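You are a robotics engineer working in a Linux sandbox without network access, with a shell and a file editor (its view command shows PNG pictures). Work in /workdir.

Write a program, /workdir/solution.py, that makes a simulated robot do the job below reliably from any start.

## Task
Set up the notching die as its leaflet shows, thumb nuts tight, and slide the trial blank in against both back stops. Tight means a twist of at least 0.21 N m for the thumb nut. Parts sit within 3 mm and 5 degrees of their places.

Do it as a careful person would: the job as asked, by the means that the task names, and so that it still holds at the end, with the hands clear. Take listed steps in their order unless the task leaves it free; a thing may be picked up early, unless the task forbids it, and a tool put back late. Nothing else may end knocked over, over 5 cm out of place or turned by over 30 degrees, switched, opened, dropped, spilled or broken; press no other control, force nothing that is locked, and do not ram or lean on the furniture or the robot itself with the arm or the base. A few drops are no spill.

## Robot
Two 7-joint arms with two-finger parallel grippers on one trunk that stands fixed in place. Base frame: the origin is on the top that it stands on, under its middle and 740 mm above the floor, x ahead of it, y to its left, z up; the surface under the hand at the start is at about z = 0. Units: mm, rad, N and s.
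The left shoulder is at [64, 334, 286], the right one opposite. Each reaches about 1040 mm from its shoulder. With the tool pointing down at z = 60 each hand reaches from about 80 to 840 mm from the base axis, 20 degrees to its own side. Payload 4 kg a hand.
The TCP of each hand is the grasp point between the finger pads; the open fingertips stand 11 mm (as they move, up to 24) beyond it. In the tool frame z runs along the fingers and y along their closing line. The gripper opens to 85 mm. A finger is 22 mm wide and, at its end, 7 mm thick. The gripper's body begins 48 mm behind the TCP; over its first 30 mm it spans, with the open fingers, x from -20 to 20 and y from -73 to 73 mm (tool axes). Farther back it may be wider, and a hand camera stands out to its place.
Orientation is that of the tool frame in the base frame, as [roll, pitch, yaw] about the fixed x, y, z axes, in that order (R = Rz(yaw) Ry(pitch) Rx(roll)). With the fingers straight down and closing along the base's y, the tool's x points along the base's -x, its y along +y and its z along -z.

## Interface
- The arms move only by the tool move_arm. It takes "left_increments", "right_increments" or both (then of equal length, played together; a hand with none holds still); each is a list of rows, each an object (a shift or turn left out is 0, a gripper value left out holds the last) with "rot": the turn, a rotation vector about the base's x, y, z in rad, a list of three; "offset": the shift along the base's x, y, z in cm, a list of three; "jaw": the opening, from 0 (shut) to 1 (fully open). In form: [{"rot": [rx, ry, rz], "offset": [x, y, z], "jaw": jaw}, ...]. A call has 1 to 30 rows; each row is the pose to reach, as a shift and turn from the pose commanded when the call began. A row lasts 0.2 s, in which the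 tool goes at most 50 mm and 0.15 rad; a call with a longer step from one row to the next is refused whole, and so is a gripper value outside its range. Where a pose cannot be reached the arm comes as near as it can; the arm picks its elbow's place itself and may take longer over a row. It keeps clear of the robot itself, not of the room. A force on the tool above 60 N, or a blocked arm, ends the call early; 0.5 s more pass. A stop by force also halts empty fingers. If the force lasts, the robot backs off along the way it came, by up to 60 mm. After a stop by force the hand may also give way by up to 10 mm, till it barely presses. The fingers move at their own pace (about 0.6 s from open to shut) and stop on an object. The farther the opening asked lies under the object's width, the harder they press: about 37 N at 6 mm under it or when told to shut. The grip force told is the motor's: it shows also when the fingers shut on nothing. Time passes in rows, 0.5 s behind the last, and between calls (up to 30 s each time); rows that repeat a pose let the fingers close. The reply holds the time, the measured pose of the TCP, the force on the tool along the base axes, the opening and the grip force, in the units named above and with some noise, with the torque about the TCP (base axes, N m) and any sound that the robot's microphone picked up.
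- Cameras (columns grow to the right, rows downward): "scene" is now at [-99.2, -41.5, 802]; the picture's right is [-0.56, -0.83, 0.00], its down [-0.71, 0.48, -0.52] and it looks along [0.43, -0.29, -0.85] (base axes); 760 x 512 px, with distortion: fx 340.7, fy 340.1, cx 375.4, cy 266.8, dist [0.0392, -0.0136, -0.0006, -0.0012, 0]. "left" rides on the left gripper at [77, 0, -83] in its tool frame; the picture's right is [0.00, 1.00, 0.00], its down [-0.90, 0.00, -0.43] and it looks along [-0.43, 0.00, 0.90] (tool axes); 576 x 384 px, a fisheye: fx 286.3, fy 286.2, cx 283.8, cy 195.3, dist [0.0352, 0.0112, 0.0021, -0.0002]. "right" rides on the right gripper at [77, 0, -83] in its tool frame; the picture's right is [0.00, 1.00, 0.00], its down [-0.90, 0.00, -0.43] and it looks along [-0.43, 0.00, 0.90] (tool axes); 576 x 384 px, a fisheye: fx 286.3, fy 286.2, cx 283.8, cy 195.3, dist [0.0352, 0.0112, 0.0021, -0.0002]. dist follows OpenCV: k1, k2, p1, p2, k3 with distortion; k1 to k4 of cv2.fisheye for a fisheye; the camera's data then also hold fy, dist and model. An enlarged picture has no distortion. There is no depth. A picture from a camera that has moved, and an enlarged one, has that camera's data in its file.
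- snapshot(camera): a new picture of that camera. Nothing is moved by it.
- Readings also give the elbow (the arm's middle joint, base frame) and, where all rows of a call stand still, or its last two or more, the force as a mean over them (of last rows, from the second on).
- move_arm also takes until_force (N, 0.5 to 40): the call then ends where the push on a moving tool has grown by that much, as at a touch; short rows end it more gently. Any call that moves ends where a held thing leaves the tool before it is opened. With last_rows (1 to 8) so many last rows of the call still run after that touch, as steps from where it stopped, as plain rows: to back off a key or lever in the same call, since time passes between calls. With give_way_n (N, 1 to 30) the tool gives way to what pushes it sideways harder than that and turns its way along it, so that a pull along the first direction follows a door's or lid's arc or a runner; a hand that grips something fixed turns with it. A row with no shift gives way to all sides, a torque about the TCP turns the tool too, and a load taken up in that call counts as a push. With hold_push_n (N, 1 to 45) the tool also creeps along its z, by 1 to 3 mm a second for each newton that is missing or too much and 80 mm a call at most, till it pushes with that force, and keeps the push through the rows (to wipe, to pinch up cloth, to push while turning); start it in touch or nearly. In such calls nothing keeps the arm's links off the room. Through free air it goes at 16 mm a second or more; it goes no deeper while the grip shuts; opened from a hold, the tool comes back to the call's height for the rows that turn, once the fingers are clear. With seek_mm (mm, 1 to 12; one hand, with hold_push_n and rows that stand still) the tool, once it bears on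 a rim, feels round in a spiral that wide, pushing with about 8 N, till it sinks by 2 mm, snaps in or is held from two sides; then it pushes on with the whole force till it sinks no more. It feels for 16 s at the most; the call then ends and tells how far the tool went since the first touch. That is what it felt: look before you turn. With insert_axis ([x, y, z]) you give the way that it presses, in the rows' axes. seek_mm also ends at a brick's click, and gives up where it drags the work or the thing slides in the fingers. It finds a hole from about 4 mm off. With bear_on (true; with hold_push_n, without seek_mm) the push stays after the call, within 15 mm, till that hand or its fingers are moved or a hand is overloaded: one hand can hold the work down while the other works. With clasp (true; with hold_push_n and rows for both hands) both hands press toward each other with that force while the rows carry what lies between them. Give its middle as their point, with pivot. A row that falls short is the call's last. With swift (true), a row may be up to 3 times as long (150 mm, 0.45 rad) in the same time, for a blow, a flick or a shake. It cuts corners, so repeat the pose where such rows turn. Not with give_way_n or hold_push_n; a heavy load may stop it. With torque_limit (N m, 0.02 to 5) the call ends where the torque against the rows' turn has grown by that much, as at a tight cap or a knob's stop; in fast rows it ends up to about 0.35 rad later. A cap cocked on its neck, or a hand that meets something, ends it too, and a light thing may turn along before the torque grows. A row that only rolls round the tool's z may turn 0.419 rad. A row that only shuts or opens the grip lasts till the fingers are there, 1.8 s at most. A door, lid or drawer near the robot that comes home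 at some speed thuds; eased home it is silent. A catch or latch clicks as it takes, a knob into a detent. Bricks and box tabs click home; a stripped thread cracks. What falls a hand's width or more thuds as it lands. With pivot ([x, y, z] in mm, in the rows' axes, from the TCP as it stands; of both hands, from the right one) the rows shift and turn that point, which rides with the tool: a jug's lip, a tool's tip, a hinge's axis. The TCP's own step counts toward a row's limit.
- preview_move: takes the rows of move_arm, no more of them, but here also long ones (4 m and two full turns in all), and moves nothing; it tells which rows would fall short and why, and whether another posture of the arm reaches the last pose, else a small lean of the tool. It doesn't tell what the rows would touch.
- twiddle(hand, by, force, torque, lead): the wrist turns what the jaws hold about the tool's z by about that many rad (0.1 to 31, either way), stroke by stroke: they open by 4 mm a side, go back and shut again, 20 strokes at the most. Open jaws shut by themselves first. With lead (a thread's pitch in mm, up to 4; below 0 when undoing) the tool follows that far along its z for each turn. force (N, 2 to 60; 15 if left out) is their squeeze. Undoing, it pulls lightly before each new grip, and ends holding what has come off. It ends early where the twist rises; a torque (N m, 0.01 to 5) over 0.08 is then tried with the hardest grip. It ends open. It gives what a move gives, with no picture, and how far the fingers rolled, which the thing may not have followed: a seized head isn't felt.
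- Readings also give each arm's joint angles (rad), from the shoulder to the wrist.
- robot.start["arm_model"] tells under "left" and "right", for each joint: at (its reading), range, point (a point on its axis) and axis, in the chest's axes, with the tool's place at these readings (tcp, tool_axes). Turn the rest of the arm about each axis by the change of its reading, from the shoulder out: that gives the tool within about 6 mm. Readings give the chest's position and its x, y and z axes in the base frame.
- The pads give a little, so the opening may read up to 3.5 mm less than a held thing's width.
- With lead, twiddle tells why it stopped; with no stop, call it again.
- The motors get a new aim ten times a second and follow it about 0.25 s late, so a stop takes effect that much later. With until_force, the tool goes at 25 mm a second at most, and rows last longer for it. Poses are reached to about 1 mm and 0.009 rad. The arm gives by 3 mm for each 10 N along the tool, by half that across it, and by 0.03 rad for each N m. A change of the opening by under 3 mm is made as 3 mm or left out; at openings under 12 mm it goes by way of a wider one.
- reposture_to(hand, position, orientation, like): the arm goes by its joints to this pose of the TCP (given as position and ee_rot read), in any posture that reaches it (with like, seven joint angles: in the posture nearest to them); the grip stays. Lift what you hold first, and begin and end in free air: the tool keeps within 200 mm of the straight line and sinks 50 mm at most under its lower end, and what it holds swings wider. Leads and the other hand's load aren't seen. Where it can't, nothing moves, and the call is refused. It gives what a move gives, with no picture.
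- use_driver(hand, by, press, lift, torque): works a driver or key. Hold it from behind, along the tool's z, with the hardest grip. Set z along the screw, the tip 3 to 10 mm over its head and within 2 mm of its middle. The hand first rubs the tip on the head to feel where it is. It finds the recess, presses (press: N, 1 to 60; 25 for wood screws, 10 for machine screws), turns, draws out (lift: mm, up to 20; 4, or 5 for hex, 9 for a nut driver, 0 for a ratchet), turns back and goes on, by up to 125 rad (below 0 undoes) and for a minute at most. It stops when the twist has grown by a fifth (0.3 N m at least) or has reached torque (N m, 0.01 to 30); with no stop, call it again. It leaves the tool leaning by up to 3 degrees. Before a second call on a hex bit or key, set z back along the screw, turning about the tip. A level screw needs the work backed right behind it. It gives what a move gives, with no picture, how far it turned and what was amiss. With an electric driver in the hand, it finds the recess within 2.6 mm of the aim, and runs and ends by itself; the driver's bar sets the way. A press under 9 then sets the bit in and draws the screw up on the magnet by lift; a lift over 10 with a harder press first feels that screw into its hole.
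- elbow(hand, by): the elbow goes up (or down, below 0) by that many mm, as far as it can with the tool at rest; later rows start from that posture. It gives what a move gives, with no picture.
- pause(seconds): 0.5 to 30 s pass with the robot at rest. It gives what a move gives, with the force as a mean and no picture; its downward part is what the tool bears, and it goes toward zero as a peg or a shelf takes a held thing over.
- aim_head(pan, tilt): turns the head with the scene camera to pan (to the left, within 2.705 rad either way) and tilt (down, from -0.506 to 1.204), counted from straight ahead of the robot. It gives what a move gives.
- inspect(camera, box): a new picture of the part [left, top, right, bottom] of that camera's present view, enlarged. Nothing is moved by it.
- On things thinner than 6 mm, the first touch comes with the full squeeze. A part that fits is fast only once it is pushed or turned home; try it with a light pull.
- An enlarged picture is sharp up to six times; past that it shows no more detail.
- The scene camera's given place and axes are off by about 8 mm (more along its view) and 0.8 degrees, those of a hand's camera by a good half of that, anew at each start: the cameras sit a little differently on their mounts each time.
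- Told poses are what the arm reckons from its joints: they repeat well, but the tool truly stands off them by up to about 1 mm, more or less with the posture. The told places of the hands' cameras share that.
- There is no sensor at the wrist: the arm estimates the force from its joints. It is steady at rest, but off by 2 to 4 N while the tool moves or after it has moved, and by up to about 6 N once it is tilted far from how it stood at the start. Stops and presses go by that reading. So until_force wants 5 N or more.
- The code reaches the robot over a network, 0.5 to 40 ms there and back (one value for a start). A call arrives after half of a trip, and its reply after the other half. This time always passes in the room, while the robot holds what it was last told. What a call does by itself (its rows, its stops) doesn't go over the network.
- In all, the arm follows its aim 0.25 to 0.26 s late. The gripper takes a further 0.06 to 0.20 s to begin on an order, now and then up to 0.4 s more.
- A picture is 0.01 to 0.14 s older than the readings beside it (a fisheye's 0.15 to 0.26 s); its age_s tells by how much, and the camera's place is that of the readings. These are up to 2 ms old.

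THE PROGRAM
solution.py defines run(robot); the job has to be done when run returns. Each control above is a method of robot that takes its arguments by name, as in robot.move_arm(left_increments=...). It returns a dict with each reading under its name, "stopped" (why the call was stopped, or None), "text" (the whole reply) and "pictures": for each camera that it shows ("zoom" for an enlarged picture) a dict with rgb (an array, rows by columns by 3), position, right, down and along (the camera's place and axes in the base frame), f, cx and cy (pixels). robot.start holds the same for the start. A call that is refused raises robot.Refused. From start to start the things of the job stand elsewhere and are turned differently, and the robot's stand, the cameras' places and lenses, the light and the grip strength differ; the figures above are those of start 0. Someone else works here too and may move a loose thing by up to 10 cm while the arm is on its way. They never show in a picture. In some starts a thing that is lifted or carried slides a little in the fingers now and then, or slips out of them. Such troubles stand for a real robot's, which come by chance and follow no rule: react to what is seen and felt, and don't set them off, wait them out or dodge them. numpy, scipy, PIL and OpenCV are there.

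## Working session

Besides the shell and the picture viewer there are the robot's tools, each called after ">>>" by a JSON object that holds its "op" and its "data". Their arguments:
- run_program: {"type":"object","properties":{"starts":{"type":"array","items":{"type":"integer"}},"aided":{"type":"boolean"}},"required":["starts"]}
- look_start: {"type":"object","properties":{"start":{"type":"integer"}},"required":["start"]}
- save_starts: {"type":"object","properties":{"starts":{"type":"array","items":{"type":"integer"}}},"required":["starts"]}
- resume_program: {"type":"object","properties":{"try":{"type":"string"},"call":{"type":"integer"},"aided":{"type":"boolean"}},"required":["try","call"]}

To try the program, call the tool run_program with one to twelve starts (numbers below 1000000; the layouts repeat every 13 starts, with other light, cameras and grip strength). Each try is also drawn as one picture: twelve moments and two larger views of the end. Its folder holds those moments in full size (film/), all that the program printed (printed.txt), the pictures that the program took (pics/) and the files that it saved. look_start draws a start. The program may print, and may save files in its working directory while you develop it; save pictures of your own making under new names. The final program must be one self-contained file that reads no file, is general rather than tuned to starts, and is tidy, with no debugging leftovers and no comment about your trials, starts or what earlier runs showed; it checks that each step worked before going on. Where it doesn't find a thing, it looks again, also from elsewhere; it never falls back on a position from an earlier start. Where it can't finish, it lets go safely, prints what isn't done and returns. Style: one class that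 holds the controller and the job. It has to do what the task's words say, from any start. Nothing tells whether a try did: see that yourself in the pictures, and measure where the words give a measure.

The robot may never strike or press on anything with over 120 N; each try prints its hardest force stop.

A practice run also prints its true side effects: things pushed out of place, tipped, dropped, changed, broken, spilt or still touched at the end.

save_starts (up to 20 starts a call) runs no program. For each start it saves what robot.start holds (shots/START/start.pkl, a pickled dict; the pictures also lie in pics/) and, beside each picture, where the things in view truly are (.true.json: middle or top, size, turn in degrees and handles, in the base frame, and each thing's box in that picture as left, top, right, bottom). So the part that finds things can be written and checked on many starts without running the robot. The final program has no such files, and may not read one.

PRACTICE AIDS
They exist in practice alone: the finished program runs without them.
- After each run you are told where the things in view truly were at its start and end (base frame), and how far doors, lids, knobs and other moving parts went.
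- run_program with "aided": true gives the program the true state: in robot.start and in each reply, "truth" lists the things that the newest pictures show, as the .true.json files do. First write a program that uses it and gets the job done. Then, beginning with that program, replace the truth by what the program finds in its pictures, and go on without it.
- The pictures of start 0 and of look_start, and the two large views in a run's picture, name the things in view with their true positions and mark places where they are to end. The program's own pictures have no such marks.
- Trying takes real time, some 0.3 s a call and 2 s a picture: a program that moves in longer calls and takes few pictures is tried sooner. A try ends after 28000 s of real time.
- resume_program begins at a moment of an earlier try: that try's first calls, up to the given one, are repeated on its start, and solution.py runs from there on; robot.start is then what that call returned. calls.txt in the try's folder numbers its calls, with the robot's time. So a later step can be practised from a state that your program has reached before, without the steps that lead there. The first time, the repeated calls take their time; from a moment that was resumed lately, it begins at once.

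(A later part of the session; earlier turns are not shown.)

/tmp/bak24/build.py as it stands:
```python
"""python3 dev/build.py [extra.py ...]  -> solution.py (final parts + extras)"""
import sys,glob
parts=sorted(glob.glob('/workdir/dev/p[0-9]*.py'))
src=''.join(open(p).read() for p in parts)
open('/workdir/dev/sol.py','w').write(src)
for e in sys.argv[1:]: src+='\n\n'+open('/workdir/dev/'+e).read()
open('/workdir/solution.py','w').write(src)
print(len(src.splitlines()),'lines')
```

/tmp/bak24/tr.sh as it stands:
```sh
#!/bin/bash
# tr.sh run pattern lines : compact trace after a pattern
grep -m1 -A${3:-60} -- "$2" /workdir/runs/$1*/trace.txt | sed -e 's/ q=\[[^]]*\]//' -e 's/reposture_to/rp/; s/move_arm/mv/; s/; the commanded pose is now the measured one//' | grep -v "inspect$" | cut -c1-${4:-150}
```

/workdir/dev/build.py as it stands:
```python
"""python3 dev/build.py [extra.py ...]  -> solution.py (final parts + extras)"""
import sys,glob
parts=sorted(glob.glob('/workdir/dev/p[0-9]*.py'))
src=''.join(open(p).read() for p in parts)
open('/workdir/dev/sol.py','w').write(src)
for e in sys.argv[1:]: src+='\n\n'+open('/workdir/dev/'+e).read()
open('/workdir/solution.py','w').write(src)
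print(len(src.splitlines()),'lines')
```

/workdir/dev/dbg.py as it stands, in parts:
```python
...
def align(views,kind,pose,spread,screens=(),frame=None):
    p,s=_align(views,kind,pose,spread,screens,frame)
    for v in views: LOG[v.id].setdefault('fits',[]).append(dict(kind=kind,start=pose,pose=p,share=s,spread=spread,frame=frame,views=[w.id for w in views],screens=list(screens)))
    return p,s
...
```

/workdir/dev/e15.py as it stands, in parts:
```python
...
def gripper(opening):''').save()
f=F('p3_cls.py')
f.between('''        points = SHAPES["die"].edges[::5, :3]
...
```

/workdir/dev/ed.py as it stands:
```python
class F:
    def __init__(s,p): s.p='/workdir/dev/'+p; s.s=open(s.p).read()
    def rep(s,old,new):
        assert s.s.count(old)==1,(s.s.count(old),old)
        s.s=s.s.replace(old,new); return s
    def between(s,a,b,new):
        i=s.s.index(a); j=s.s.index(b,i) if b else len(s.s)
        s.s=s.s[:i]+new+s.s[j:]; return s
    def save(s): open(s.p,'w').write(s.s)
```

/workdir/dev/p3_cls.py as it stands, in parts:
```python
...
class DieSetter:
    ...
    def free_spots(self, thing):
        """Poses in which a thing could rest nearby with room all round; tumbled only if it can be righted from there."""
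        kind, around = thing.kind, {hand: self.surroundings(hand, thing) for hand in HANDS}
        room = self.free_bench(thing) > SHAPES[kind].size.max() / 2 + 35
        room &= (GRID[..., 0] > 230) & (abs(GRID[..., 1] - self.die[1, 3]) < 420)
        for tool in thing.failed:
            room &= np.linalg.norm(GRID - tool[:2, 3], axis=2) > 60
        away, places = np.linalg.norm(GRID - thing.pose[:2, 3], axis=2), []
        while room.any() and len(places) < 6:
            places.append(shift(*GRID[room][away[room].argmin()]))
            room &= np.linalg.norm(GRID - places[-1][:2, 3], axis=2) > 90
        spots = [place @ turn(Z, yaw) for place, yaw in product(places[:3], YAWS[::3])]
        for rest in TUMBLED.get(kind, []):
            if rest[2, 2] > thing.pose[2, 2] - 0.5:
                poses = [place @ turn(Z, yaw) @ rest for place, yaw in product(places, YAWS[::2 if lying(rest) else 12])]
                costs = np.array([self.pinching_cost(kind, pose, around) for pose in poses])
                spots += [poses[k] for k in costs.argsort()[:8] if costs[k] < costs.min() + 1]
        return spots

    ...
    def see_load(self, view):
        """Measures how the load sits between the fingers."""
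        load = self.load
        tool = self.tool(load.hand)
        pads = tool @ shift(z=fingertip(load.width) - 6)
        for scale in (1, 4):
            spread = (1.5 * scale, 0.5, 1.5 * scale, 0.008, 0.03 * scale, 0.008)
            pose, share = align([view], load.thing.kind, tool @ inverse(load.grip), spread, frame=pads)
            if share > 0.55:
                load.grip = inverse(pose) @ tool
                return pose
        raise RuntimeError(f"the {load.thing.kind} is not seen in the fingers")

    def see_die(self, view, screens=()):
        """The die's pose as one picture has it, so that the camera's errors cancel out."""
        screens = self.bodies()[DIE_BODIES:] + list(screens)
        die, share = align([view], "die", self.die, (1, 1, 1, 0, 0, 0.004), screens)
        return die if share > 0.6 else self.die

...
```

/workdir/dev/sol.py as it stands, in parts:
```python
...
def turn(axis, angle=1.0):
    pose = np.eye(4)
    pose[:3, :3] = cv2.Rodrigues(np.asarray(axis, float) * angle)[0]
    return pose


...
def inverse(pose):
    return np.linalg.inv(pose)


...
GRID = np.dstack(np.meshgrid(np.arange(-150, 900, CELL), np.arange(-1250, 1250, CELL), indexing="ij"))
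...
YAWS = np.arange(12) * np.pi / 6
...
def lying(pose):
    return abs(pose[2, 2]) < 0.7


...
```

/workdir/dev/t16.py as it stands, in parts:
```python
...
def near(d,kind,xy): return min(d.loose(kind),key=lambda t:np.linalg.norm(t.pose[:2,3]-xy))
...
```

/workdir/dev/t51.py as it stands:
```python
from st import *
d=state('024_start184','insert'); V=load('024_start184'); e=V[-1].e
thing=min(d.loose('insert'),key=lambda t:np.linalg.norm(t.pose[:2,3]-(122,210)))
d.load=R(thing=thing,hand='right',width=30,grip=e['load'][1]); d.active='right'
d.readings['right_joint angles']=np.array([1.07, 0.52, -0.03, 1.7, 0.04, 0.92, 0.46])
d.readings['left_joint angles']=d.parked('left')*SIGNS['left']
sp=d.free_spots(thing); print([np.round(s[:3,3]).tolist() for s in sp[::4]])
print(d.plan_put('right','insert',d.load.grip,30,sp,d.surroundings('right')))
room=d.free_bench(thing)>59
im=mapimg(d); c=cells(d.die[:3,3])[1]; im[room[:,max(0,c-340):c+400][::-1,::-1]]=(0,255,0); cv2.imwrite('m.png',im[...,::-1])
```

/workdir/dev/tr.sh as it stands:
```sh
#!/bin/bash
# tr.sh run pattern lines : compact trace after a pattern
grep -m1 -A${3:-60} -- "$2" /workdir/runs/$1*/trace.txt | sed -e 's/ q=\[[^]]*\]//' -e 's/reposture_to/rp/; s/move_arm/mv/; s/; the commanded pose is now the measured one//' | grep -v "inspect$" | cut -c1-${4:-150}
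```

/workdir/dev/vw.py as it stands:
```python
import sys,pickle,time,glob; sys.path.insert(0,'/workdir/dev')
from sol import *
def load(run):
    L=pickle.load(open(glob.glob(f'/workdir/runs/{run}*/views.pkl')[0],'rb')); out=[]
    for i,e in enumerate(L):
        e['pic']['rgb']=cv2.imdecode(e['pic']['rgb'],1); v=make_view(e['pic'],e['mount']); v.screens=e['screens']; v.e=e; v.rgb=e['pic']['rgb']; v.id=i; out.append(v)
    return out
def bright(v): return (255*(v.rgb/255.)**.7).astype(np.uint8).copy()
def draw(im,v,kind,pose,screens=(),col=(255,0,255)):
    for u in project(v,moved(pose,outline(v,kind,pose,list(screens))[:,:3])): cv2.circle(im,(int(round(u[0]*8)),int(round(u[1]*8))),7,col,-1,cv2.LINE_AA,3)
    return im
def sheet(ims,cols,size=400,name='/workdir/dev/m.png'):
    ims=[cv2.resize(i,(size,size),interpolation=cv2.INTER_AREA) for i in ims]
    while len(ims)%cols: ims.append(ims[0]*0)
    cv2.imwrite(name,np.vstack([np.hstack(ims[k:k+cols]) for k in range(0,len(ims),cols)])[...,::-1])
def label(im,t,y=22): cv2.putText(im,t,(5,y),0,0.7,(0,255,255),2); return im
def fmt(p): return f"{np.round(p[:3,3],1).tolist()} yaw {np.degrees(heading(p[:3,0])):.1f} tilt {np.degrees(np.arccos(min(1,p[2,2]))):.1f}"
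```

View /workdir/dev/m.png

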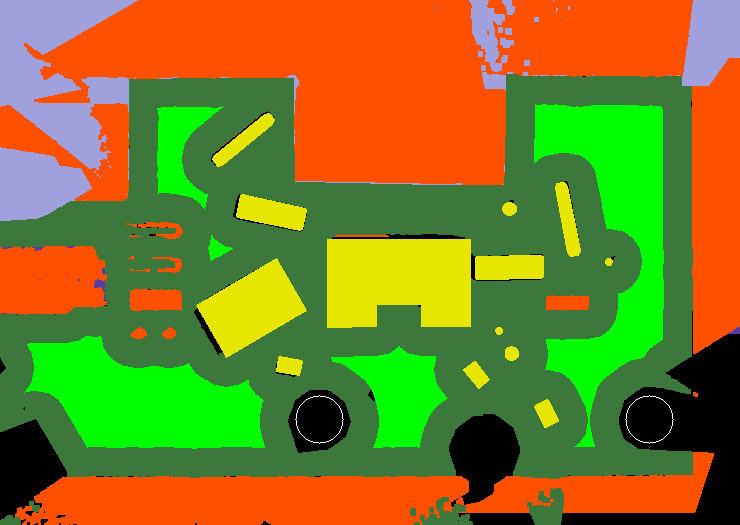

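```bash
cd /workdir/dev && cat > e16.py <<'E'
from ed import F
f=F('p3_cls.py')
f.rep('''        room &= (GRID[..., 0] > 230) & (abs(GRID[..., 1] - self.die[1, 3]) < 420)
''','''        room &= abs(GRID[..., 1] - self.die[1, 3]) < 420
        if self.load:
            room &= abs(np.linalg.norm(GRID - self.shoulder[self.load.hand][:2], axis=2) - 460) < 180
        else:
            room &= GRID[..., 0] > 230
''')
f.rep('''product(places[:3], YAWS[::3])]''','''product(places, YAWS[::3])]''')
f.between('''        for scale in (1, 4):
            spread = (1.5 * scale, 0.5''','''    def see_die(''','''        pose, share = None, 0.55
        for spread in ((1.5, 0.5, 1.5, 0.008, 0.03, 0.008), (6, 1.2, 6, 0.008, 0.12, 0.008)):
            if share < 0.8:
                fit = align([view], load.thing.kind, tool @ inverse(load.grip), spread, frame=pads)
                pose, share = fit if fit[1] > share + 0.05 * (pose is not None) else (pose, share)
        if pose is None:
            raise RuntimeError(f"the {load.thing.kind} is not seen in the fingers")
        load.grip = inverse(pose) @ tool
        return pose

''')
f.save()
E
python3 e16.py; python3 build.py dbg.py; python3 t51.py
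cat > t52.py <<'E'
from vw import *
# shares of see_load fits in past runs
for run in [r.split('/')[-1] for r in sorted(glob.glob('/workdir/runs/024_*'))]:
    L=pickle.load(open(f'/workdir/runs/{run}/views.pkl','rb')); S={}
    for e in L:
        for f in e.get('fits',[]):
            if f['spread'][1]==0.5 and f['kind']!='blank': S.setdefault(f['kind'],[]).append(round(float(f['share']),2))
    print(run,{k:(min(v),round(float(np.median(v)),2)) for k,v in S.items()})
E
python3 t52.py
```

```text
2402 lines
[[122.0, 210.0, 0.0], [32.0, 212.0, 0.0], [174.0, 284.0, 0.0], [120.0, 120.0, 0.0], [202.0, 168.0, 0.0], [572.0, -100.0, 0.0]]
namespace(cost=np.float64(0.015453660798167655), joints=array([ 1.44307129,  0.60958866,  0.        ,  1.78656421, -0.00854334,
        0.7467244 , -0.12230092]), last=array([ 1.44307129,  0.73497888,  0.        ,  1.82774848, -0.01058641,
        0.58015741, -0.11971677]), gap=np.float64(39.27051294840105), index=15, seat=array([[-1.8369702e-16,  1.0000000e+00,  0.0000000e+00,  1.2000000e+02],
       [-1.0000000e+00, -1.8369702e-16,  0.0000000e+00,  1.2000000e+02],
       [ 0.0000000e+00,  0.0000000e+00,  1.0000000e+00,  0.0000000e+00],
       [ 0.0000000e+00,  0.0000000e+00,  0.0000000e+00,  1.0000000e+00]]), rise=20)
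024_start181 {'insert': (0.78, 0.95), 'stop': (0.88, 0.92), 'gauge': (0.98, 0.98), 'stripper': (0.95, 0.96), 'nut': (0.89, 1.0)}
024_start182 {'insert': (0.8, 0.86), 'stop': (0.73, 0.79), 'gauge': (0.95, 0.96), 'stripper': (0.94, 0.94), 'nut': (0.85, 0.91)}
024_start184 {'insert': (0.48, 0.49)}
024_start186 {'insert': (0.79, 0.9), 'stop': (0.86, 0.94), 'gauge': (0.9, 0.93), 'stripper': (0.96, 0.98), 'nut': (0.89, 0.95)}
024_start187 {'insert': (0.88, 0.93), 'stop': (0.83, 0.86), 'gauge': (0.96, 0.97), 'stripper': (0.94, 0.97), 'nut': (0.89, 0.93)}
024_start189 {'insert': (0.83, 0.92), 'stop': (0.84, 0.9), 'gauge': (0.95, 0.99), 'stripper': (0.94, 0.97), 'nut': (0.9, 0.93)}
024_start190 {'insert': (0.87, 0.95), 'stop': (0.82, 0.94), 'gauge': (0.96, 0.99), 'stripper': (0.88, 0.92), 'nut': (0.87, 0.92)}
024_start193 {'insert': (0.5, 0.68), 'stop': (0.86, 0.88), 'gauge': (0.97, 0.98), 'stripper': (0.93, 0.95), 'nut': (0.93, 0.95)}
```

```bash
cd /workdir/dev && cat > e17.py <<'E'
from ed import F
f=F('p3_cls.py')
f.between('''        pose, share = None, 0.55
''','''        load.grip = inverse(pose) @ tool
        return pose

    def see_die''','''        near, far = (align([view], load.thing.kind, tool @ inverse(load.grip), spread, frame=pads)
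                     for spread in ((1.5, 0.5, 1.5, 0.008, 0.03, 0.008), (6, 1.2, 6, 0.008, 0.12, 0.008)))
        pose, share = far if far[1] > near[1] + 0.08 else near
        if share < 0.55:
            raise RuntimeError(f"the {load.thing.kind} is not seen in the fingers")
''')
f.rep('''        room &= abs(GRID[..., 1] - self.die[1, 3]) < 420
        if self.load:
            room &= abs(np.linalg.norm(GRID - self.shoulder[self.load.hand][:2], axis=2) - 460) < 180
        else:
            room &= GRID[..., 0] > 230
''','''        room &= (GRID[..., 0] > (100 if self.load else 230)) & (abs(GRID[..., 1] - self.die[1, 3]) < 420)
        if self.load:
            room &= abs(np.linalg.norm(GRID - self.shoulder[self.load.hand][:2], axis=2) - 460) < 180
''')
f.save()
E
python3 e17.py; python3 build.py; awk 'length>120{print FILENAME": "FNR": "length}' p[0-9]*.py; python3 -m pyflakes ../solution.py 2>&1 | head; python3 - <<'E'
import re
s=open('/workdir/solution.py').read()
for m in re.finditer(r'\n\n\n+(?=.)',s):
    nxt=s[m.end():m.end()+30].split('\n')[0]
    if len(m.group())>3 or nxt.startswith(' '): print(s[:m.start()].count('\n'),repr(nxt))
names=re.findall(r'^\s*def (\w+)',s,re.M)+re.findall(r'^([A-Z_]{2,})\b',s,re.M)+re.findall(r'\b([A-Z][A-Z_]{2,})\b',s)
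for n in sorted(set(names)):
    if len(re.findall(r'\b'+n+r'\b',s))<2: print('unused',n)
E
```

```text
2329 lines
p3_cls.py: 562: 121
p3_cls.py: 577: 121
python3.13: No module named pyflakes
unused BORDER_CONSTANT
unused BORDER_REPLICATE
unused MORPH_OPEN
unused TCP
unused WARP_INVERSE_MAP
unused __init__
unused run
```

```bash
cd /workdir/dev && python3 - <<'E'
from ed import F
f=F('p3_cls.py')
f.rep('''"""Poses in which a thing could rest nearby with room all round; tumbled only if it can be righted from there."""''','''"""Poses in which a thing could rest nearby with room all round; tumbled only if it can then be righted."""''')
f.rep('''                poses = [place @ turn(Z, yaw) @ rest for place, yaw in product(places, YAWS[::2 if lying(rest) else 12])]
''','''                yaws = YAWS[::2] if lying(rest) else [0]
                poses = [place @ turn(Z, yaw) @ rest for place, yaw in product(places, yaws)]
''')
f.save()
E
awk 'length>120{print FILENAME": "FNR": "length}' p[0-9]*.py; python3 build.py dbg.py
```

```text
2399 lines
```

>>> {"op": "run_program", "data": {"starts": [197,206,201,198,204,207,196,203]}}

```text
start 197: the program ran to its end; ended at 1360 s after 479 calls; force stops 0; side effects: none; picture: runs/025_start197/film.png
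truly, at the start (base frame, mm): die insert middle [119.0, 211.0, 7.0], turned 142.0 degrees; die insert middle [167.0, 393.0, 7.0], turned 81.0 degrees; die insert middle [72.0, -125.0, 7.0], turned -156.0 degrees; die insert middle [149.0, 14.0, 7.0], turned 39.0 degrees; back stop middle [237.0, -31.0, 15.0], turned -13.0 degrees; side gauge middle [622.0, 481.0, 4.0], turned 39.0 degrees; stripper bar middle [473.0, 426.0, 5.0], turned -12.0 degrees; back stop middle [376.0, -252.0, 15.0], turned 27.0 degrees; side gauge middle [460.0, -168.0, 4.0], turned 101.0 degrees; stripper bar middle [362.0, -49.0, 5.0], turned 1.0 degrees; trial blank middle [284.0, 467.0, 40.0], turned -60.0 degrees; thumb nut middle [482.0, -53.0, 8.0], turned -48.0 degrees; thumb nut middle [190.0, -54.0, 8.0], turned 88.0 degrees; blank stand middle [297.0, 474.0, 20.0], turned -60.0 degrees; hairpin strap middle [439.0, 655.0, 6.0], turned -90.0 degrees; hairpin strap middle [371.0, 655.0, 6.0], turned -90.0 degrees
truly, at the end (base frame, mm): die insert middle [274.0, 75.0, 57.0], turned -90.0 degrees; die insert middle [388.0, 265.0, 57.0], turned 90.0 degrees; die insert middle [388.0, 76.0, 57.0], turned -90.0 degrees; die insert middle [274.0, 265.0, 57.0], turned 90.0 degrees; back stop middle [399.0, 210.0, 66.0], turned 46.0 degrees; side gauge middle [331.0, 276.0, 68.0], turned -90.0 degrees; stripper bar middle [331.0, 73.0, 77.0], turned -90.0 degrees; back stop middle [399.0, 130.0, 66.0], turned 136.0 degrees; side gauge middle [331.0, 64.0, 68.0], turned 90.0 degrees; stripper bar middle [331.0, 266.0, 77.0], turned 90.0 degrees; trial blank middle [332.0, 170.0, 65.0], turned -90.0 degrees; thumb nut middle [331.0, 277.0, 89.0], turned 127.0 degrees; thumb nut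 middle [331.0, 64.0, 89.0], turned 119.0 degrees; folded work shirt middle [250.0, -602.0, 29.0], turned -89.0 degrees; clamp nut middle [236.0, 685.0, 9.0], turned 90.0 degrees; clamp nut middle [236.0, 625.0, 9.0], turned 90.0 degrees
Trying again, since the nut slipped.
The die is set up and the blank is in.

start 206: the program ran to its end; ended at 1663 s after 555 calls; force stops 0; side effects: none; picture: runs/025_start206/film.png
truly, at the start (base frame, mm): die insert middle [460.0, -267.0, 7.0], turned 138.0 degrees; die insert middle [232.0, -48.0, 7.0], turned -6.0 degrees; die insert middle [216.0, -355.0, 7.0], turned -134.0 degrees; die insert middle [195.0, -646.0, 7.0], turned 43.0 degrees; back stop middle [225.0, -777.0, 20.0], turned -59.0 degrees; side gauge middle [598.0, -141.0, 4.0], turned 54.0 degrees; stripper bar middle [362.0, -142.0, 5.0], turned -3.0 degrees; back stop middle [316.0, -873.0, 15.0], turned 104.0 degrees; side gauge middle [421.0, -814.0, 4.0], turned 6.0 degrees; stripper bar middle [448.0, -475.0, 5.0], turned 17.0 degrees; trial blank middle [223.0, -192.0, 40.0], turned -126.0 degrees; thumb nut middle [357.0, -707.0, 8.0], turned 104.0 degrees; thumb nut middle [421.0, -600.0, 8.0], turned 101.0 degrees; hairpin strap middle [439.0, 55.0, 6.0], turned -90.0 degrees; stop holder middle [237.0, -796.0, 9.0], turned -59.0 degrees; hairpin strap middle [371.0, 55.0, 6.0], turned -90.0 degrees
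truly, at the end (base frame, mm): die insert middle [274.0, -525.0, 57.0], turned -90.0 degrees; die insert middle [274.0, -335.0, 57.0], turned 90.0 degrees; die insert middle [388.0, -335.0, 57.0], turned 90.0 degrees; die insert middle [388.0, -525.0, 57.0], turned -90.0 degrees; back stop middle [398.0, -390.0, 66.0], turned 48.0 degrees; side gauge middle [331.0, -324.0, 68.0], turned -90.0 degrees; stripper bar middle [331.0, -527.0, 77.0], turned -90.0 degrees; back stop middle [398.0, -470.0, 66.0], turned 135.0 degrees; side gauge middle [331.0, -537.0, 68.0], turned 90.0 degrees; stripper bar middle [332.0, -333.0, 77.0], turned 90.0 degrees; trial blank middle [331.0, -429.0, 65.0], turned -90.0 degrees; thumb nut middle [331.0, -537.0, 89.0], turned 129.0 degrees; thumb nut middle [331.0, -323.0, 89.0], turned 123.0 degrees; piercing die middle [256.0, 595.0, 15.0], turned -90.0 degrees; stop holder middle [237.0, -796.0, 9.0], turned -58.0 degrees
Trying again, since the stripper slipped.
Trying again, since the stripper cannot be reached.
Trying again, since the stripper cannot be reached.
The die is set up and the blank is in.

start 201: the program ran to its end; ended at 1319 s after 443 calls; force stops 0; side effects: none; picture: runs/025_start201/film.png
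truly, at the start (base frame, mm): die insert middle [194.0, 364.0, 7.0], turned 0.0 degrees; die insert middle [126.0, 469.0, 7.0], turned 136.0 degrees; die insert middle [464.0, -21.0, 7.0], turned 123.0 degrees; die insert middle [213.0, -228.0, 7.0], turned -1.0 degrees; back stop middle [175.0, -3.0, 15.0], turned 149.0 degrees; side gauge middle [578.0, 478.0, 4.0], turned -54.0 degrees; stripper bar middle [441.0, 407.0, 5.0], turned 0.0 degrees; back stop middle [217.0, -91.0, 15.0], turned -71.0 degrees; side gauge middle [465.0, -198.0, 4.0], turned -175.0 degrees; stripper bar middle [373.0, -44.0, 5.0], turned -10.0 degrees; trial blank middle [335.0, 462.0, 40.0], turned -88.0 degrees; thumb nut middle [202.0, 102.0, 8.0], turned -150.0 degrees; thumb nut middle [194.0, 38.0, 8.0], turned 97.0 degrees; blank stand middle [350.0, 463.0, 20.0], turned -88.0 degrees; die leaflet middle [613.0, 150.0, 133.0], turned -90.0 degrees; stop holder middle [291.0, -165.0, 9.0], turned -90.0 degrees
truly, at the end (base frame, mm): die insert middle [274.0, 265.0, 57.0], turned 90.0 degrees; die insert middle [388.0, 265.0, 57.0], turned 90.0 degrees; die insert middle [274.0, 75.0, 57.0], turned -90.0 degrees; die insert middle [388.0, 75.0, 57.0], turned -90.0 degrees; back stop middle [399.0, 210.0, 66.0], turned -124.0 degrees; side gauge middle [331.0, 63.0, 68.0], turned -90.0 degrees; stripper bar middle [331.0, 266.0, 77.0], turned 90.0 degrees; back stop middle [399.0, 131.0, 66.0], turned -132.0 degrees; side gauge middle [331.0, 277.0, 68.0], turned 90.0 degrees; stripper bar middle [331.0, 73.0, 77.0], turned -90.0 degrees; trial blank middle [332.0, 170.0, 65.0], turned -90.0 degrees; thumb nut middle [331.0, 277.0, 89.0], turned 176.0 degrees; thumb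 nut middle [331.0, 64.0, 89.0], turned 66.0 degrees; folded work shirt middle [250.0, -602.0, 29.0], turned -89.0 degrees; clamp nut middle [236.0, 685.0, 9.0], turned 90.0 degrees; clamp nut middle [236.0, 625.0, 9.0], turned 90.0 degrees
The die is set up and the blank is in.

start 198: the program ran to its end; ended at 890 s after 371 calls; force stops 0; side effects: none; picture: runs/025_start198/film.png
truly, at the start (base frame, mm): die insert middle [121.0, -219.0, 7.0], turned -142.0 degrees; die insert middle [152.0, -376.0, 7.0], turned -33.0 degrees; die insert middle [116.0, -483.0, 7.0], turned 138.0 degrees; die insert middle [64.0, -762.0, 7.0], turned 167.0 degrees; back stop middle [283.0, -820.0, 15.0], turned -77.0 degrees; side gauge middle [538.0, -235.0, 4.0], turned 155.0 degrees; stripper bar middle [407.0, -340.0, 5.0], turned 162.0 degrees; back stop middle [284.0, -873.0, 15.0], turned -78.0 degrees; side gauge middle [432.0, -746.0, 4.0], turned -168.0 degrees; stripper bar middle [353.0, -843.0, 5.0], turned -1.0 degrees; trial blank middle [276.0, -300.0, 40.0], turned -75.0 degrees; thumb nut middle [189.0, -742.0, 8.0], turned 58.0 degrees; thumb nut middle [135.0, -824.0, 8.0], turned 120.0 degrees; stop holder middle [241.0, -915.0, 9.0], turned -90.0 degrees; clamping leaflet middle [547.0, 170.0, 133.0], turned -90.0 degrees; hairpin strap middle [389.0, -95.0, 6.0], turned -90.0 degrees
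truly, at the end (base frame, mm): die insert middle [225.0, -675.0, 57.0], turned -90.0 degrees; die insert middle [339.0, -675.0, 57.0], turned -90.0 degrees; die insert middle [224.0, -485.0, 57.0], turned 90.0 degrees; die insert middle [338.0, -485.0, 57.0], turned 90.0 degrees; back stop middle [349.0, -540.0, 66.0], turned -132.0 degrees; side gauge middle [281.0, -686.0, 68.0], turned 90.0 degrees; stripper bar middle [282.0, -483.0, 77.0], turned 90.0 degrees; back stop middle [349.0, -620.0, 66.0], turned -109.0 degrees; side gauge middle [282.0, -473.0, 68.0], turned -90.0 degrees; stripper bar middle [282.0, -677.0, 77.0], turned -90.0 degrees; trial blank middle [276.0, -300.0, 40.0], turned -75.0 degrees; thumb nut middle [281.0, -473.0, 89.0], turned 119.0 degrees; thumb nut middle [281.0, -686.0, 97.0], turned 150.0 degrees; blank stand middle [290.0, -296.0, 20.0], turned -75.0 degrees; die leaflet middle [575.0, -541.0, 133.0], turned -91.0 degrees; clamp washer middle [251.0, -122.0, 15.0], turned -90.0 degrees
Trying again, since the right arm finds no free way.
Trying again, since the right arm finds no free way.
Trying again, since the right arm finds no free way.
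Trying again, since the right arm finds no free way.
Trying again, since the right arm finds no free way.
Trying again, since the right arm finds no free way.
Trying again, since the right arm finds no free way.
Trying again, since the right arm finds no free way.
Trying again, since the right arm finds no free way.
Stopped, since the right arm finds no free way. Not done: tightening the nuts, sliding the blank in.

start 204: the program ran to its end; ended at 554 s after 241 calls; force stops 0; side effects: none; picture: runs/025_start204/film.png
truly, at the start (base frame, mm): die insert middle [175.0, 347.0, 7.0], turned 125.0 degrees; die insert middle [130.0, 503.0, 7.0], turned 115.0 degrees; die insert middle [124.0, 151.0, 7.0], turned 97.0 degrees; die insert middle [208.0, -248.0, 7.0], turned 133.0 degrees; back stop middle [192.0, -91.0, 15.0], turned -151.0 degrees; side gauge middle [551.0, 563.0, 4.0], turned 162.0 degrees; stripper bar middle [453.0, 443.0, 5.0], turned 15.0 degrees; back stop middle [410.0, -262.0, 15.0], turned 51.0 degrees; side gauge middle [489.0, 174.0, 4.0], turned 10.0 degrees; stripper bar middle [434.0, -103.0, 5.0], turned 14.0 degrees; trial blank middle [327.0, 454.0, 40.0], turned -100.0 degrees; thumb nut middle [153.0, 31.0, 8.0], turned -158.0 degrees; thumb nut middle [304.0, -58.0, 8.0], turned 88.0 degrees; stop holder middle [291.0, -165.0, 9.0], turned -90.0 degrees; blank stand middle [342.0, 452.0, 20.0], turned -100.0 degrees; die leaflet middle [630.0, 170.0, 133.0], turned -90.0 degrees
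truly, at the end (base frame, mm): die insert middle [226.0, 369.0, 7.0], turned 135.0 degrees; die insert middle [130.0, 503.0, 7.0], turned 115.0 degrees; die insert middle [274.0, 265.0, 57.0], turned 90.0 degrees; die insert middle [274.0, 75.0, 57.0], turned -90.0 degrees; back stop middle [192.0, -91.0, 15.0], turned -151.0 degrees; side gauge middle [551.0, 563.0, 4.0], turned 162.0 degrees; stripper bar middle [453.0, 443.0, 5.0], turned 15.0 degrees; back stop middle [410.0, -262.0, 15.0], turned 51.0 degrees; side gauge middle [489.0, 174.0, 4.0], turned 10.0 degrees; stripper bar middle [434.0, -103.0, 5.0], turned 14.0 degrees; trial blank middle [327.0, 454.0, 40.0], turned -100.0 degrees; thumb nut middle [153.0, 31.0, 8.0], turned -158.0 degrees; thumb nut middle [304.0, -58.0, 8.0], turned 88.0 degrees; folded work shirt middle [250.0, -602.0, 29.0], turned -89.0 degrees; clamp nut middle [236.0, 685.0, 9.0], turned 90.0 degrees; clamp nut middle [236.0, 625.0, 9.0], turned 90.0 degrees
Trying again, since the insert was not gripped.
Trying again, since the insert was not gripped.
Trying again, since the insert was not gripped.
Trying again, since the insert was not gripped.
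Trying again, since the insert was not gripped.
Trying again, since the insert was not gripped.
Trying again, since the insert was not gripped.
Trying again, since the insert was not gripped.
Trying again, since the insert was not gripped.
Stopped, since the insert was not gripped. Not done: setting the inserts, setting the stops, setting the gauges, setting the strippers, setting the nuts, tightening the nuts, sliding the blank in.

start 207: the program ran to its end; ended at 1487 s after 497 calls; force stops 0; side effects: none; picture: runs/025_start207/film.png
truly, at the start (base frame, mm): die insert middle [214.0, 189.0, 7.0], turned -19.0 degrees; die insert middle [119.0, 228.0, 7.0], turned -177.0 degrees; die insert middle [212.0, 71.0, 7.0], turned 111.0 degrees; die insert middle [265.0, -255.0, 7.0], turned 18.0 degrees; back stop middle [172.0, -141.0, 20.0], turned -107.0 degrees; side gauge middle [469.0, 462.0, 4.0], turned -143.0 degrees; stripper bar middle [328.0, 412.0, 5.0], turned -13.0 degrees; back stop middle [447.0, -200.0, 15.0], turned 41.0 degrees; side gauge middle [378.0, -246.0, 4.0], turned 171.0 degrees; stripper bar middle [303.0, -47.0, 5.0], turned 90.0 degrees; trial blank middle [202.0, 452.0, 40.0], turned -77.0 degrees; thumb nut middle [432.0, -48.0, 8.0], turned -137.0 degrees; thumb nut middle [407.0, -135.0, 8.0], turned 166.0 degrees; die leaflet middle [621.0, 97.0, 133.0], turned -90.0 degrees; stop holder middle [165.0, -162.0, 9.0], turned -107.0 degrees; blank stand middle [217.0, 455.0, 20.0], turned -77.0 degrees
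truly, at the end (base frame, mm): die insert middle [274.0, 265.0, 57.0], turned 90.0 degrees; die insert middle [274.0, 75.0, 57.0], turned -90.0 degrees; die insert middle [388.0, 265.0, 57.0], turned 90.0 degrees; die insert middle [388.0, 75.0, 57.0], turned -90.0 degrees; back stop middle [399.0, 130.0, 66.0], turned -109.0 degrees; side gauge middle [331.0, 276.0, 68.0], turned 90.0 degrees; stripper bar middle [332.0, 267.0, 77.0], turned 90.0 degrees; back stop middle [399.0, 210.0, 66.0], turned -19.0 degrees; side gauge middle [331.0, 63.0, 68.0], turned 90.0 degrees; stripper bar middle [331.0, 73.0, 77.0], turned -90.0 degrees; trial blank middle [332.0, 169.0, 65.0], turned -90.0 degrees; thumb nut middle [331.0, 63.0, 89.0], turned -132.0 degrees; thumb nut middle [331.0, 277.0, 89.0], turned -173.0 degrees; folded work shirt middle [250.0, -602.0, 29.0], turned -89.0 degrees; clamp nut middle [236.0, 685.0, 9.0], turned 90.0 degrees; clamp nut middle [236.0, 625.0, 9.0], turned 90.0 degrees
Trying again, since the insert slipped.
Trying again, since the stripper slipped.
The die is set up and the blank is in.

start 196: the program ran to its end; ended at 1188 s after 415 calls; force stops 0; side effects: none; picture: runs/025_start196/film.png
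truly, at the start (base frame, mm): die insert middle [159.0, 205.0, 7.0], turned -98.0 degrees; die insert middle [292.0, 548.0, 7.0], turned 17.0 degrees; die insert middle [442.0, -167.0, 7.0], turned 43.0 degrees; die insert middle [430.0, 4.0, 7.0], turned 39.0 degrees; back stop middle [173.0, -43.0, 15.0], turned 85.0 degrees; side gauge middle [565.0, 535.0, 4.0], turned 167.0 degrees; stripper bar middle [423.0, 421.0, 5.0], turned 32.0 degrees; back stop middle [149.0, -210.0, 15.0], turned -100.0 degrees; side gauge middle [89.0, -142.0, 4.0], turned 74.0 degrees; stripper bar middle [182.0, 56.0, 5.0], turned 25.0 degrees; trial blank middle [253.0, 426.0, 40.0], turned -98.0 degrees; thumb nut middle [329.0, -45.0, 8.0], turned 106.0 degrees; thumb nut middle [276.0, -72.0, 8.0], turned 81.0 degrees; blank stand middle [268.0, 424.0, 20.0], turned -98.0 degrees; die leaflet middle [603.0, 150.0, 133.0], turned -87.0 degrees; stop holder middle [291.0, -165.0, 9.0], turned -90.0 degrees
truly, at the end (base frame, mm): die insert middle [274.0, 75.0, 57.0], turned -90.0 degrees; die insert middle [388.0, 75.0, 57.0], turned -90.0 degrees; die insert middle [274.0, 265.0, 57.0], turned 90.0 degrees; die insert middle [387.0, 265.0, 57.0], turned 89.0 degrees; back stop middle [399.0, 131.0, 66.0], turned -156.0 degrees; side gauge middle [331.0, 63.0, 68.0], turned 90.0 degrees; stripper bar middle [331.0, 267.0, 77.0], turned 90.0 degrees; back stop middle [399.0, 210.0, 66.0], turned -72.0 degrees; side gauge middle [331.0, 276.0, 68.0], turned 90.0 degrees; stripper bar middle [332.0, 74.0, 77.0], turned -90.0 degrees; trial blank middle [332.0, 170.0, 65.0], turned -90.0 degrees; thumb nut middle [331.0, 64.0, 89.0], turned -139.0 degrees; thumb nut middle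 [331.0, 277.0, 89.0], turned 106.0 degrees; folded work shirt middle [250.0, -602.0, 29.0], turned -89.0 degrees; clamp nut middle [236.0, 685.0, 9.0], turned 90.0 degrees; clamp nut middle [236.0, 625.0, 9.0], turned 90.0 degrees
The die is set up and the blank is in.

start 203: the program ran to its end; ended at 1415 s after 459 calls; force stops 0; side effects: none; picture: runs/025_start203/film.png
truly, at the start (base frame, mm): die insert middle [171.0, 232.0, 7.0], turned 2.0 degrees; die insert middle [300.0, 370.0, 7.0], turned 166.0 degrees; die insert middle [108.0, -3.0, 7.0], turned 158.0 degrees; die insert middle [378.0, -282.0, 7.0], turned 57.0 degrees; back stop middle [278.0, -54.0, 7.0], turned -64.0 degrees; side gauge middle [441.0, 175.0, 4.0], turned -16.0 degrees; stripper bar middle [181.0, 457.0, 5.0], turned -148.0 degrees; back stop middle [330.0, -147.0, 15.0], turned 53.0 degrees; side gauge middle [105.0, -176.0, 4.0], turned 108.0 degrees; stripper bar middle [426.0, -149.0, 5.0], turned 58.0 degrees; trial blank middle [394.0, 456.0, 40.0], turned -73.0 degrees; thumb nut middle [203.0, 165.0, 8.0], turned 77.0 degrees; thumb nut middle [199.0, 80.0, 8.0], turned 30.0 degrees; die leaflet middle [630.0, 170.0, 133.0], turned -90.0 degrees; stop holder middle [250.0, -104.0, 9.0], turned -63.0 degrees; blank stand middle [408.0, 460.0, 20.0], turned -73.0 degrees
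truly, at the end (base frame, mm): die insert middle [274.0, 265.0, 57.0], turned 90.0 degrees; die insert middle [274.0, 75.0, 57.0], turned -90.0 degrees; die insert middle [388.0, 75.0, 57.0], turned -90.0 degrees; die insert middle [388.0, 265.0, 57.0], turned 90.0 degrees; back stop middle [399.0, 130.0, 66.0], turned 164.0 degrees; side gauge middle [331.0, 277.0, 68.0], turned -90.0 degrees; stripper bar middle [331.0, 74.0, 77.0], turned -90.0 degrees; back stop middle [399.0, 210.0, 66.0], turned -10.0 degrees; side gauge middle [331.0, 64.0, 68.0], turned 90.0 degrees; stripper bar middle [331.0, 267.0, 77.0], turned 90.0 degrees; trial blank middle [332.0, 170.0, 65.0], turned -90.0 degrees; thumb nut middle [331.0, 277.0, 89.0], turned 12.0 degrees; thumb nut middle [331.0, 64.0, 89.0], turned 24.0 degrees; folded work shirt middle [250.0, -602.0, 29.0], turned -89.0 degrees; clamp nut middle [236.0, 685.0, 9.0], turned 90.0 degrees; clamp nut middle [236.0, 625.0, 9.0], turned 90.0 degrees
The die is set up and the blank is in.
```

```bash
cd /workdir/dev && grep -n "tighten" ../runs/025_start198/trace.txt | head -4; ./tr.sh 025_start198 ">> tighten" 50 230 | tail -42
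```

```text
544:>> tighten nut [282.2, -472.9, 88.9] yaw 89.8 tilt 0.0
558:<< tighten [-0.4, 106.6, 81.9] yaw 0.2 tilt 0.0
559:>> tighten nut [281.6, -685.9, 89.0] yaw 29.8 tilt 0.1
560:<< FAIL tighten the right arm finds no free way
#357 t=766.2 twiddle r n=0 p=[280.8, -473.7, 112.4] F=[1.2, 0.2, -0.3] o=42.0   
#358 t=828.4 twiddle r n=0 p=[280.9, -473.0, 109.7] F=[2.2, -0.2, -0.1] o=42.0   
#359 t=867.9 twiddle r n=0 p=[281.2, -473.7, 110.0] F=[-0.1, -0.7, -0.2] o=42.4 the twist at the wrist rose to the torque asked for  
#360 t=869.8 mv r n=7 p=[281.4, -473.7, 169.9] F=[0.3, -0.4, -2.2] o=42.4   
  view 89 right eye [ 230. -418.  253.]
<< tighten [-0.4, 106.6, 81.9] yaw 0.2 tilt 0.0
>> tighten nut [281.6, -685.9, 89.0] yaw 29.8 tilt 0.1
<< FAIL tighten the right arm finds no free way
>> recover
#362 pause
>> tighten nut [281.6, -685.9, 89.0] yaw 29.8 tilt 0.1
<< FAIL tighten the right arm finds no free way
>> recover
#363 pause
>> tighten nut [281.6, -685.9, 89.0] yaw 29.8 tilt 0.1
<< FAIL tighten the right arm finds no free way
>> recover
#364 pause
>> tighten nut [281.6, -685.9, 89.0] yaw 29.8 tilt 0.1
<< FAIL tighten the right arm finds no free way
>> recover
#365 pause
>> tighten nut [281.6, -685.9, 89.0] yaw 29.8 tilt 0.1
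<< FAIL tighten the right arm finds no free way
>> recover
#366 pause
>> tighten nut [281.6, -685.9, 89.0] yaw 29.8 tilt 0.1
<< FAIL tighten the right arm finds no free way
>> recover
#367 pause
>> tighten nut [281.6, -685.9, 89.0] yaw 29.8 tilt 0.1
<< FAIL tighten the right arm finds no free way
>> recover
#368 pause
>> tighten nut [281.6, -685.9, 89.0] yaw 29.8 tilt 0.1
<< FAIL tighten the right arm finds no free way
>> recover
#369 pause
>> tighten nut [281.6, -685.9, 89.0] yaw 29.8 tilt 0.1
<< FAIL tighten the right arm finds no free way
>> recover
#370 pause
```

```bash
cd /workdir/dev && grep -v "^#\|view" ../runs/025_start204/trace.txt | cut -c1-200 | head -70
```

```text
>> calibrate left 
<< calibrate ('[329.8, 168.9, 0.0] yaw 0.0 tilt 0.0', [-1.4, -2.6, -1.8, 0.5, -8.8, 6.8])
>> calibrate right 
<< calibrate ('[329.9, 168.9, 0.0] yaw 0.0 tilt 0.0', [-0.4, -5.6, -2.1, -4.2, 3.3, 0.2])
STATE state_insert after call 48
>> find insert 
<< find [([123.0, 150.0, 0.0], 0.99), ([175.0, 347.0, 0.0], 0.96), ([129.0, 502.0, 0.0], 0.95), ([206.0, -236.0, 0.0], 0.69)]
>> pick insert [122.7, 150.3, 0.0] yaw 96.9 tilt 0.0 right cost 1.42 tilt 0
<< pick True
>> put 
>> seated insert [274.1, 264.6, 49.1] yaw 90.0 tilt 0.1  
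<< seated (True, '[-56.8, 95.4, 49.1] yaw 90.0 tilt 0.1')
>> find insert 
<< find [([175.0, 347.0, 0.0], 0.96), ([129.0, 502.0, 0.0], 0.95), ([206.0, -236.0, 0.0], 0.69)]
>> pick insert [175.0, 347.1, 0.0] yaw 125.1 tilt 0.0 right cost 1.81 tilt 15
<< pick False
>> find insert 
<< find [([129.0, 502.0, 0.0], 0.95), ([206.0, -236.0, 0.0], 0.69)]
>> pick insert [129.2, 502.1, 0.0] yaw 113.2 tilt 0.0 right cost 2.22 tilt 28
<< pick False
>> find insert 
<< find [([206.0, -236.0, 0.0], 0.69)]
>> pick insert [205.6, -235.7, 0.0] yaw -133.3 tilt 0.0 right cost 2.35 tilt 28
<< pick False
>> find insert 
<< find [([207.0, -249.0, -0.0], 0.99)]
>> pick insert [207.5, -248.7, -0.3] yaw 132.5 tilt 0.0 left cost 2.76 tilt 0
<< pick True
>> put 
>> seated insert [273.1, 75.0, 48.9] yaw -89.9 tilt 0.2  
<< seated (True, '[-56.9, -95.0, 49.1] yaw -89.6 tilt 1.0')
>> find insert 
<< find [([225.0, 367.0, 0.0], 0.99)]
>> bring_out insert [225.1, 367.1, 0.0] yaw 135.1 tilt 0.0
>> find insert 
<< find [([226.0, 368.0, 0.0], 1.0)]
>> bring_out insert [225.9, 367.7, 0.0] yaw 134.3 tilt 0.0
>> pick insert [225.9, 367.7, 0.0] yaw 134.3 tilt 0.0 right cost 5.20 tilt 0
<< FAIL pick the insert was not gripped
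<< FAIL bring_out the insert was not gripped
>> recover
>> find insert 
<< find [([225.0, 369.0, -1.0], 1.0)]
>> bring_out insert [225.2, 368.8, -0.6] yaw 134.8 tilt 0.0
>> pick insert [225.2, 368.8, -0.6] yaw 134.8 tilt 0.0 right cost 6.45 tilt 0
<< FAIL pick the insert was not gripped
<< FAIL bring_out the insert was not gripped
>> recover
>> find insert 
<< find [([225.0, 369.0, -1.0], 0.98)]
>> bring_out insert [225.4, 368.9, -0.8] yaw 134.8 tilt 0.0
>> pick insert [225.4, 368.9, -0.8] yaw 134.8 tilt 0.0 right cost 9.44 tilt 0
<< FAIL pick the insert was not gripped
<< FAIL bring_out the insert was not gripped
>> recover
>> find insert 
<< find [([225.0, 369.0, -2.0], 0.98)]
>> bring_out insert [225.1, 368.9, -1.5] yaw 134.6 tilt 0.0
>> pick insert [225.1, 368.9, -1.5] yaw 134.6 tilt 0.0 right cost 12.44 tilt 0
<< FAIL pick the insert was not gripped
<< FAIL bring_out the insert was not gripped
>> recover
>> find insert 
<< find [([225.0, 369.0, -1.0], 0.98)]
>> bring_out insert [225.3, 368.9, -1.4] yaw 134.8 tilt 0.0
>> pick insert [225.3, 368.9, -1.4] yaw 134.8 tilt 0.0 right cost 15.45 tilt 0
<< FAIL pick the insert was not gripped
<< FAIL bring_out the insert was not gripped
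>> recover
>> find insert 
```

```bash
cd /workdir/dev && ./tr.sh 025_start204 ">> pick insert \[175" 42 190; ./tr.sh 025_start204 ">> pick insert \[225.9" 22 230; grep -m1 -A4 "#360 " ../runs/025_start198/trace.txt | cut -c1-200
```

```text
>> pick insert [175.0, 347.1, 0.0] yaw 125.1 tilt 0.0 right cost 1.81 tilt 15
#71 t=191.1 rp r n=0 p=[189.7, 325.7, 128.7] F=[-0.1, 0.0, -0.6] o=39.5   
#72 t=192.0 mv r n=2 p=[189.6, 325.6, 129.7] F=[0.3, -0.1, -0.6] o=48.8   
  view 19 right eye [248. 243. 189.]
#74 t=194.1 mv r n=4 p=[178.8, 340.4, 65.9] F=[0.5, 1.1, -0.2] o=48.5   
  view 20 right eye [238. 258. 124.]
#76 t=195.2 mv r n=2 p=[188.8, 325.3, 128.8] F=[0.7, 0.9, -0.2] o=48.8   
<< pick False
>> find insert 
<< find [([129.0, 502.0, 0.0], 0.95), ([206.0, -236.0, 0.0], 0.69)]
>> pick insert [129.2, 502.1, 0.0] yaw 113.2 tilt 0.0 right cost 2.22 tilt 28
#77 t=203.5 rp r n=0 p=[653.0, 305.5, 689.3] F=[0.4, -1.6, -2.4] o=48.8   
#78 t=206.5 rp r n=0 p=[147.3, 459.0, 122.5] F=[-0.1, 0.3, -0.5] o=48.8   
#79 t=208.1 mv r n=2 p=[147.0, 458.5, 122.1] F=[-0.2, 0.4, 0.2] o=48.5   
  view 21 right eye [191. 356. 156.]
#81 t=211.2 mv r n=4 p=[135.7, 488.6, 65.1] F=[1.2, -1.7, -1.1] o=48.8   
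  view 22 right eye [184. 387.  99.]
#83 t=212.5 mv r n=2 p=[147.3, 460.6, 121.7] F=[-0.5, -0.7, -0.3] o=48.5   
<< pick False
>> find insert 
<< find [([206.0, -236.0, 0.0], 0.69)]
>> pick insert [205.6, -235.7, 0.0] yaw -133.3 tilt 0.0 right cost 2.35 tilt 28
#84 t=224.2 rp r n=0 p=[237.4, -202.5, 182.4] F=[1.1, 0.9, -1.2] o=48.5   
#85 t=225.4 rp r n=0 p=[237.0, -202.6, 122.5] F=[0.7, 0.3, 0.5] o=48.5   
#86 t=226.3 mv r n=2 p=[237.1, -202.5, 122.8] F=[0.7, 0.3, 0.5] o=48.5   
  view 23 right eye [ 314. -121.  157.]
<< pick False
>> find insert 
<< find [([207.0, -249.0, -0.0], 0.99)]
>> pick insert [207.5, -248.7, -0.3] yaw 132.5 tilt 0.0 left cost 2.76 tilt 0
#88 t=235.0 rp r n=0 p=[326.7, -479.5, 219.2] F=[-0.8, 1.5, 0.6] o=48.8   
#89 t=238.5 rp r n=0 p=[33.5, -674.7, 349.1] F=[-0.7, -0.7, -0.4] o=48.8   
#90 t=239.4 mv r n=2 p=[33.2, -673.8, 347.8] F=[-0.7, -0.2, -0.1] o=48.5   
#91 t=243.4 rp l n=0 p=[404.8, 597.1, 342.4] F=[0.2, -2.0, -0.6] o=85.1   
#92 t=247.1 rp l n=0 p=[553.2, 159.4, 315.1] F=[1.8, 1.3, -0.4] o=85.1   
#93 t=250.8 rp l n=0 p=[207.5, -248.8, 270.5] F=[2.7, 0.1, -0.5] o=85.1   
#94 t=252.6 rp l n=0 p=[207.7, -248.3, 130.5] F=[1.7, 0.0, 1.0] o=85.1   
#95 t=253.5 mv l n=2 p=[207.6, -248.3, 130.6] F=[1.5, 0.0, 0.8] o=48.5   
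>> pick insert [225.9, 367.7, 0.0] yaw 134.3 tilt 0.0 right cost 5.20 tilt 0
#131 t=339.5 rp l n=0 p=[261.8, 550.3, 242.8] F=[3.1, -2.6, -1.0] o=84.7   
#132 t=342.5 rp l n=0 p=[32.7, 674.3, 349.3] F=[0.5, -1.4, -0.9] o=84.7   
#133 t=343.4 mv l n=2 p=[32.8, 674.4, 349.5] F=[1.6, -1.2, -0.5] o=84.7   
#134 t=345.4 rp r n=0 p=[68.0, -599.5, 426.8] F=[-1.8, -0.9, -2.1] o=48.8   
#135 t=348.6 rp r n=0 p=[421.1, -561.6, 410.3] F=[-2.2, -2.3, -0.8] o=48.8   
#136 t=351.8 rp r n=0 p=[587.0, -104.3, 316.0] F=[-1.5, -1.4, -0.4] o=48.5   
#137 t=355.2 rp r n=0 p=[186.8, 329.2, 158.1] F=[0.9, -0.8, -0.9] o=48.8   
#138 t=356.1 mv r n=2 p=[186.9, 328.3, 159.0] F=[-0.4, 0.1, -1.3] o=56.8   
  view 34 right eye [246. 387. 242.]
#140 t=358.0 mv r n=4 p=[186.8, 330.3, 93.4] F=[-1.9, -0.2, 0.2] o=56.4   
  view 35 right eye [246. 389. 176.]
#142 t=359.0 mv r n=1 p=[186.2, 329.6, 73.5] F=[-0.2, 0.0, -1.1] o=56.8   
#143 t=364.0 mv r n=21 p=[197.3, 341.5, 23.2] F=[-0.7, -0.5, 3.4] o=56.8 stopped in row 21 (right hand): the force on the tool changed by as much as was asked; the commanded pose now lies on the row's line, as far along as the too
#144 t=364.7 mv r n=1 p=[197.3, 341.0, 23.2] F=[-1.2, 1.4, 3.9] o=56.4   
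#145 t=367.7 mv r n=12 p=[187.0, 329.2, 158.1] F=[-1.1, 0.3, -2.6] o=56.8   
<< FAIL pick the insert was not gripped
<< FAIL bring_out the insert was not gripped
>> recover
#146 pause
>> find insert 
#360 t=869.8 move_arm r n=7 p=[281.4, -473.7, 169.9] F=[0.3, -0.4, -2.2] o=42.4 q=[0.64, 0.56, 1.75, 2.3, -0.67, 1.05, -2.48]   
#361 inspect
  view 89 right eye [ 230. -418.  253.]
<< tighten [-0.4, 106.6, 81.9] yaw 0.2 tilt 0.0
>> tighten nut [281.6, -685.9, 89.0] yaw 29.8 tilt 0.1
```

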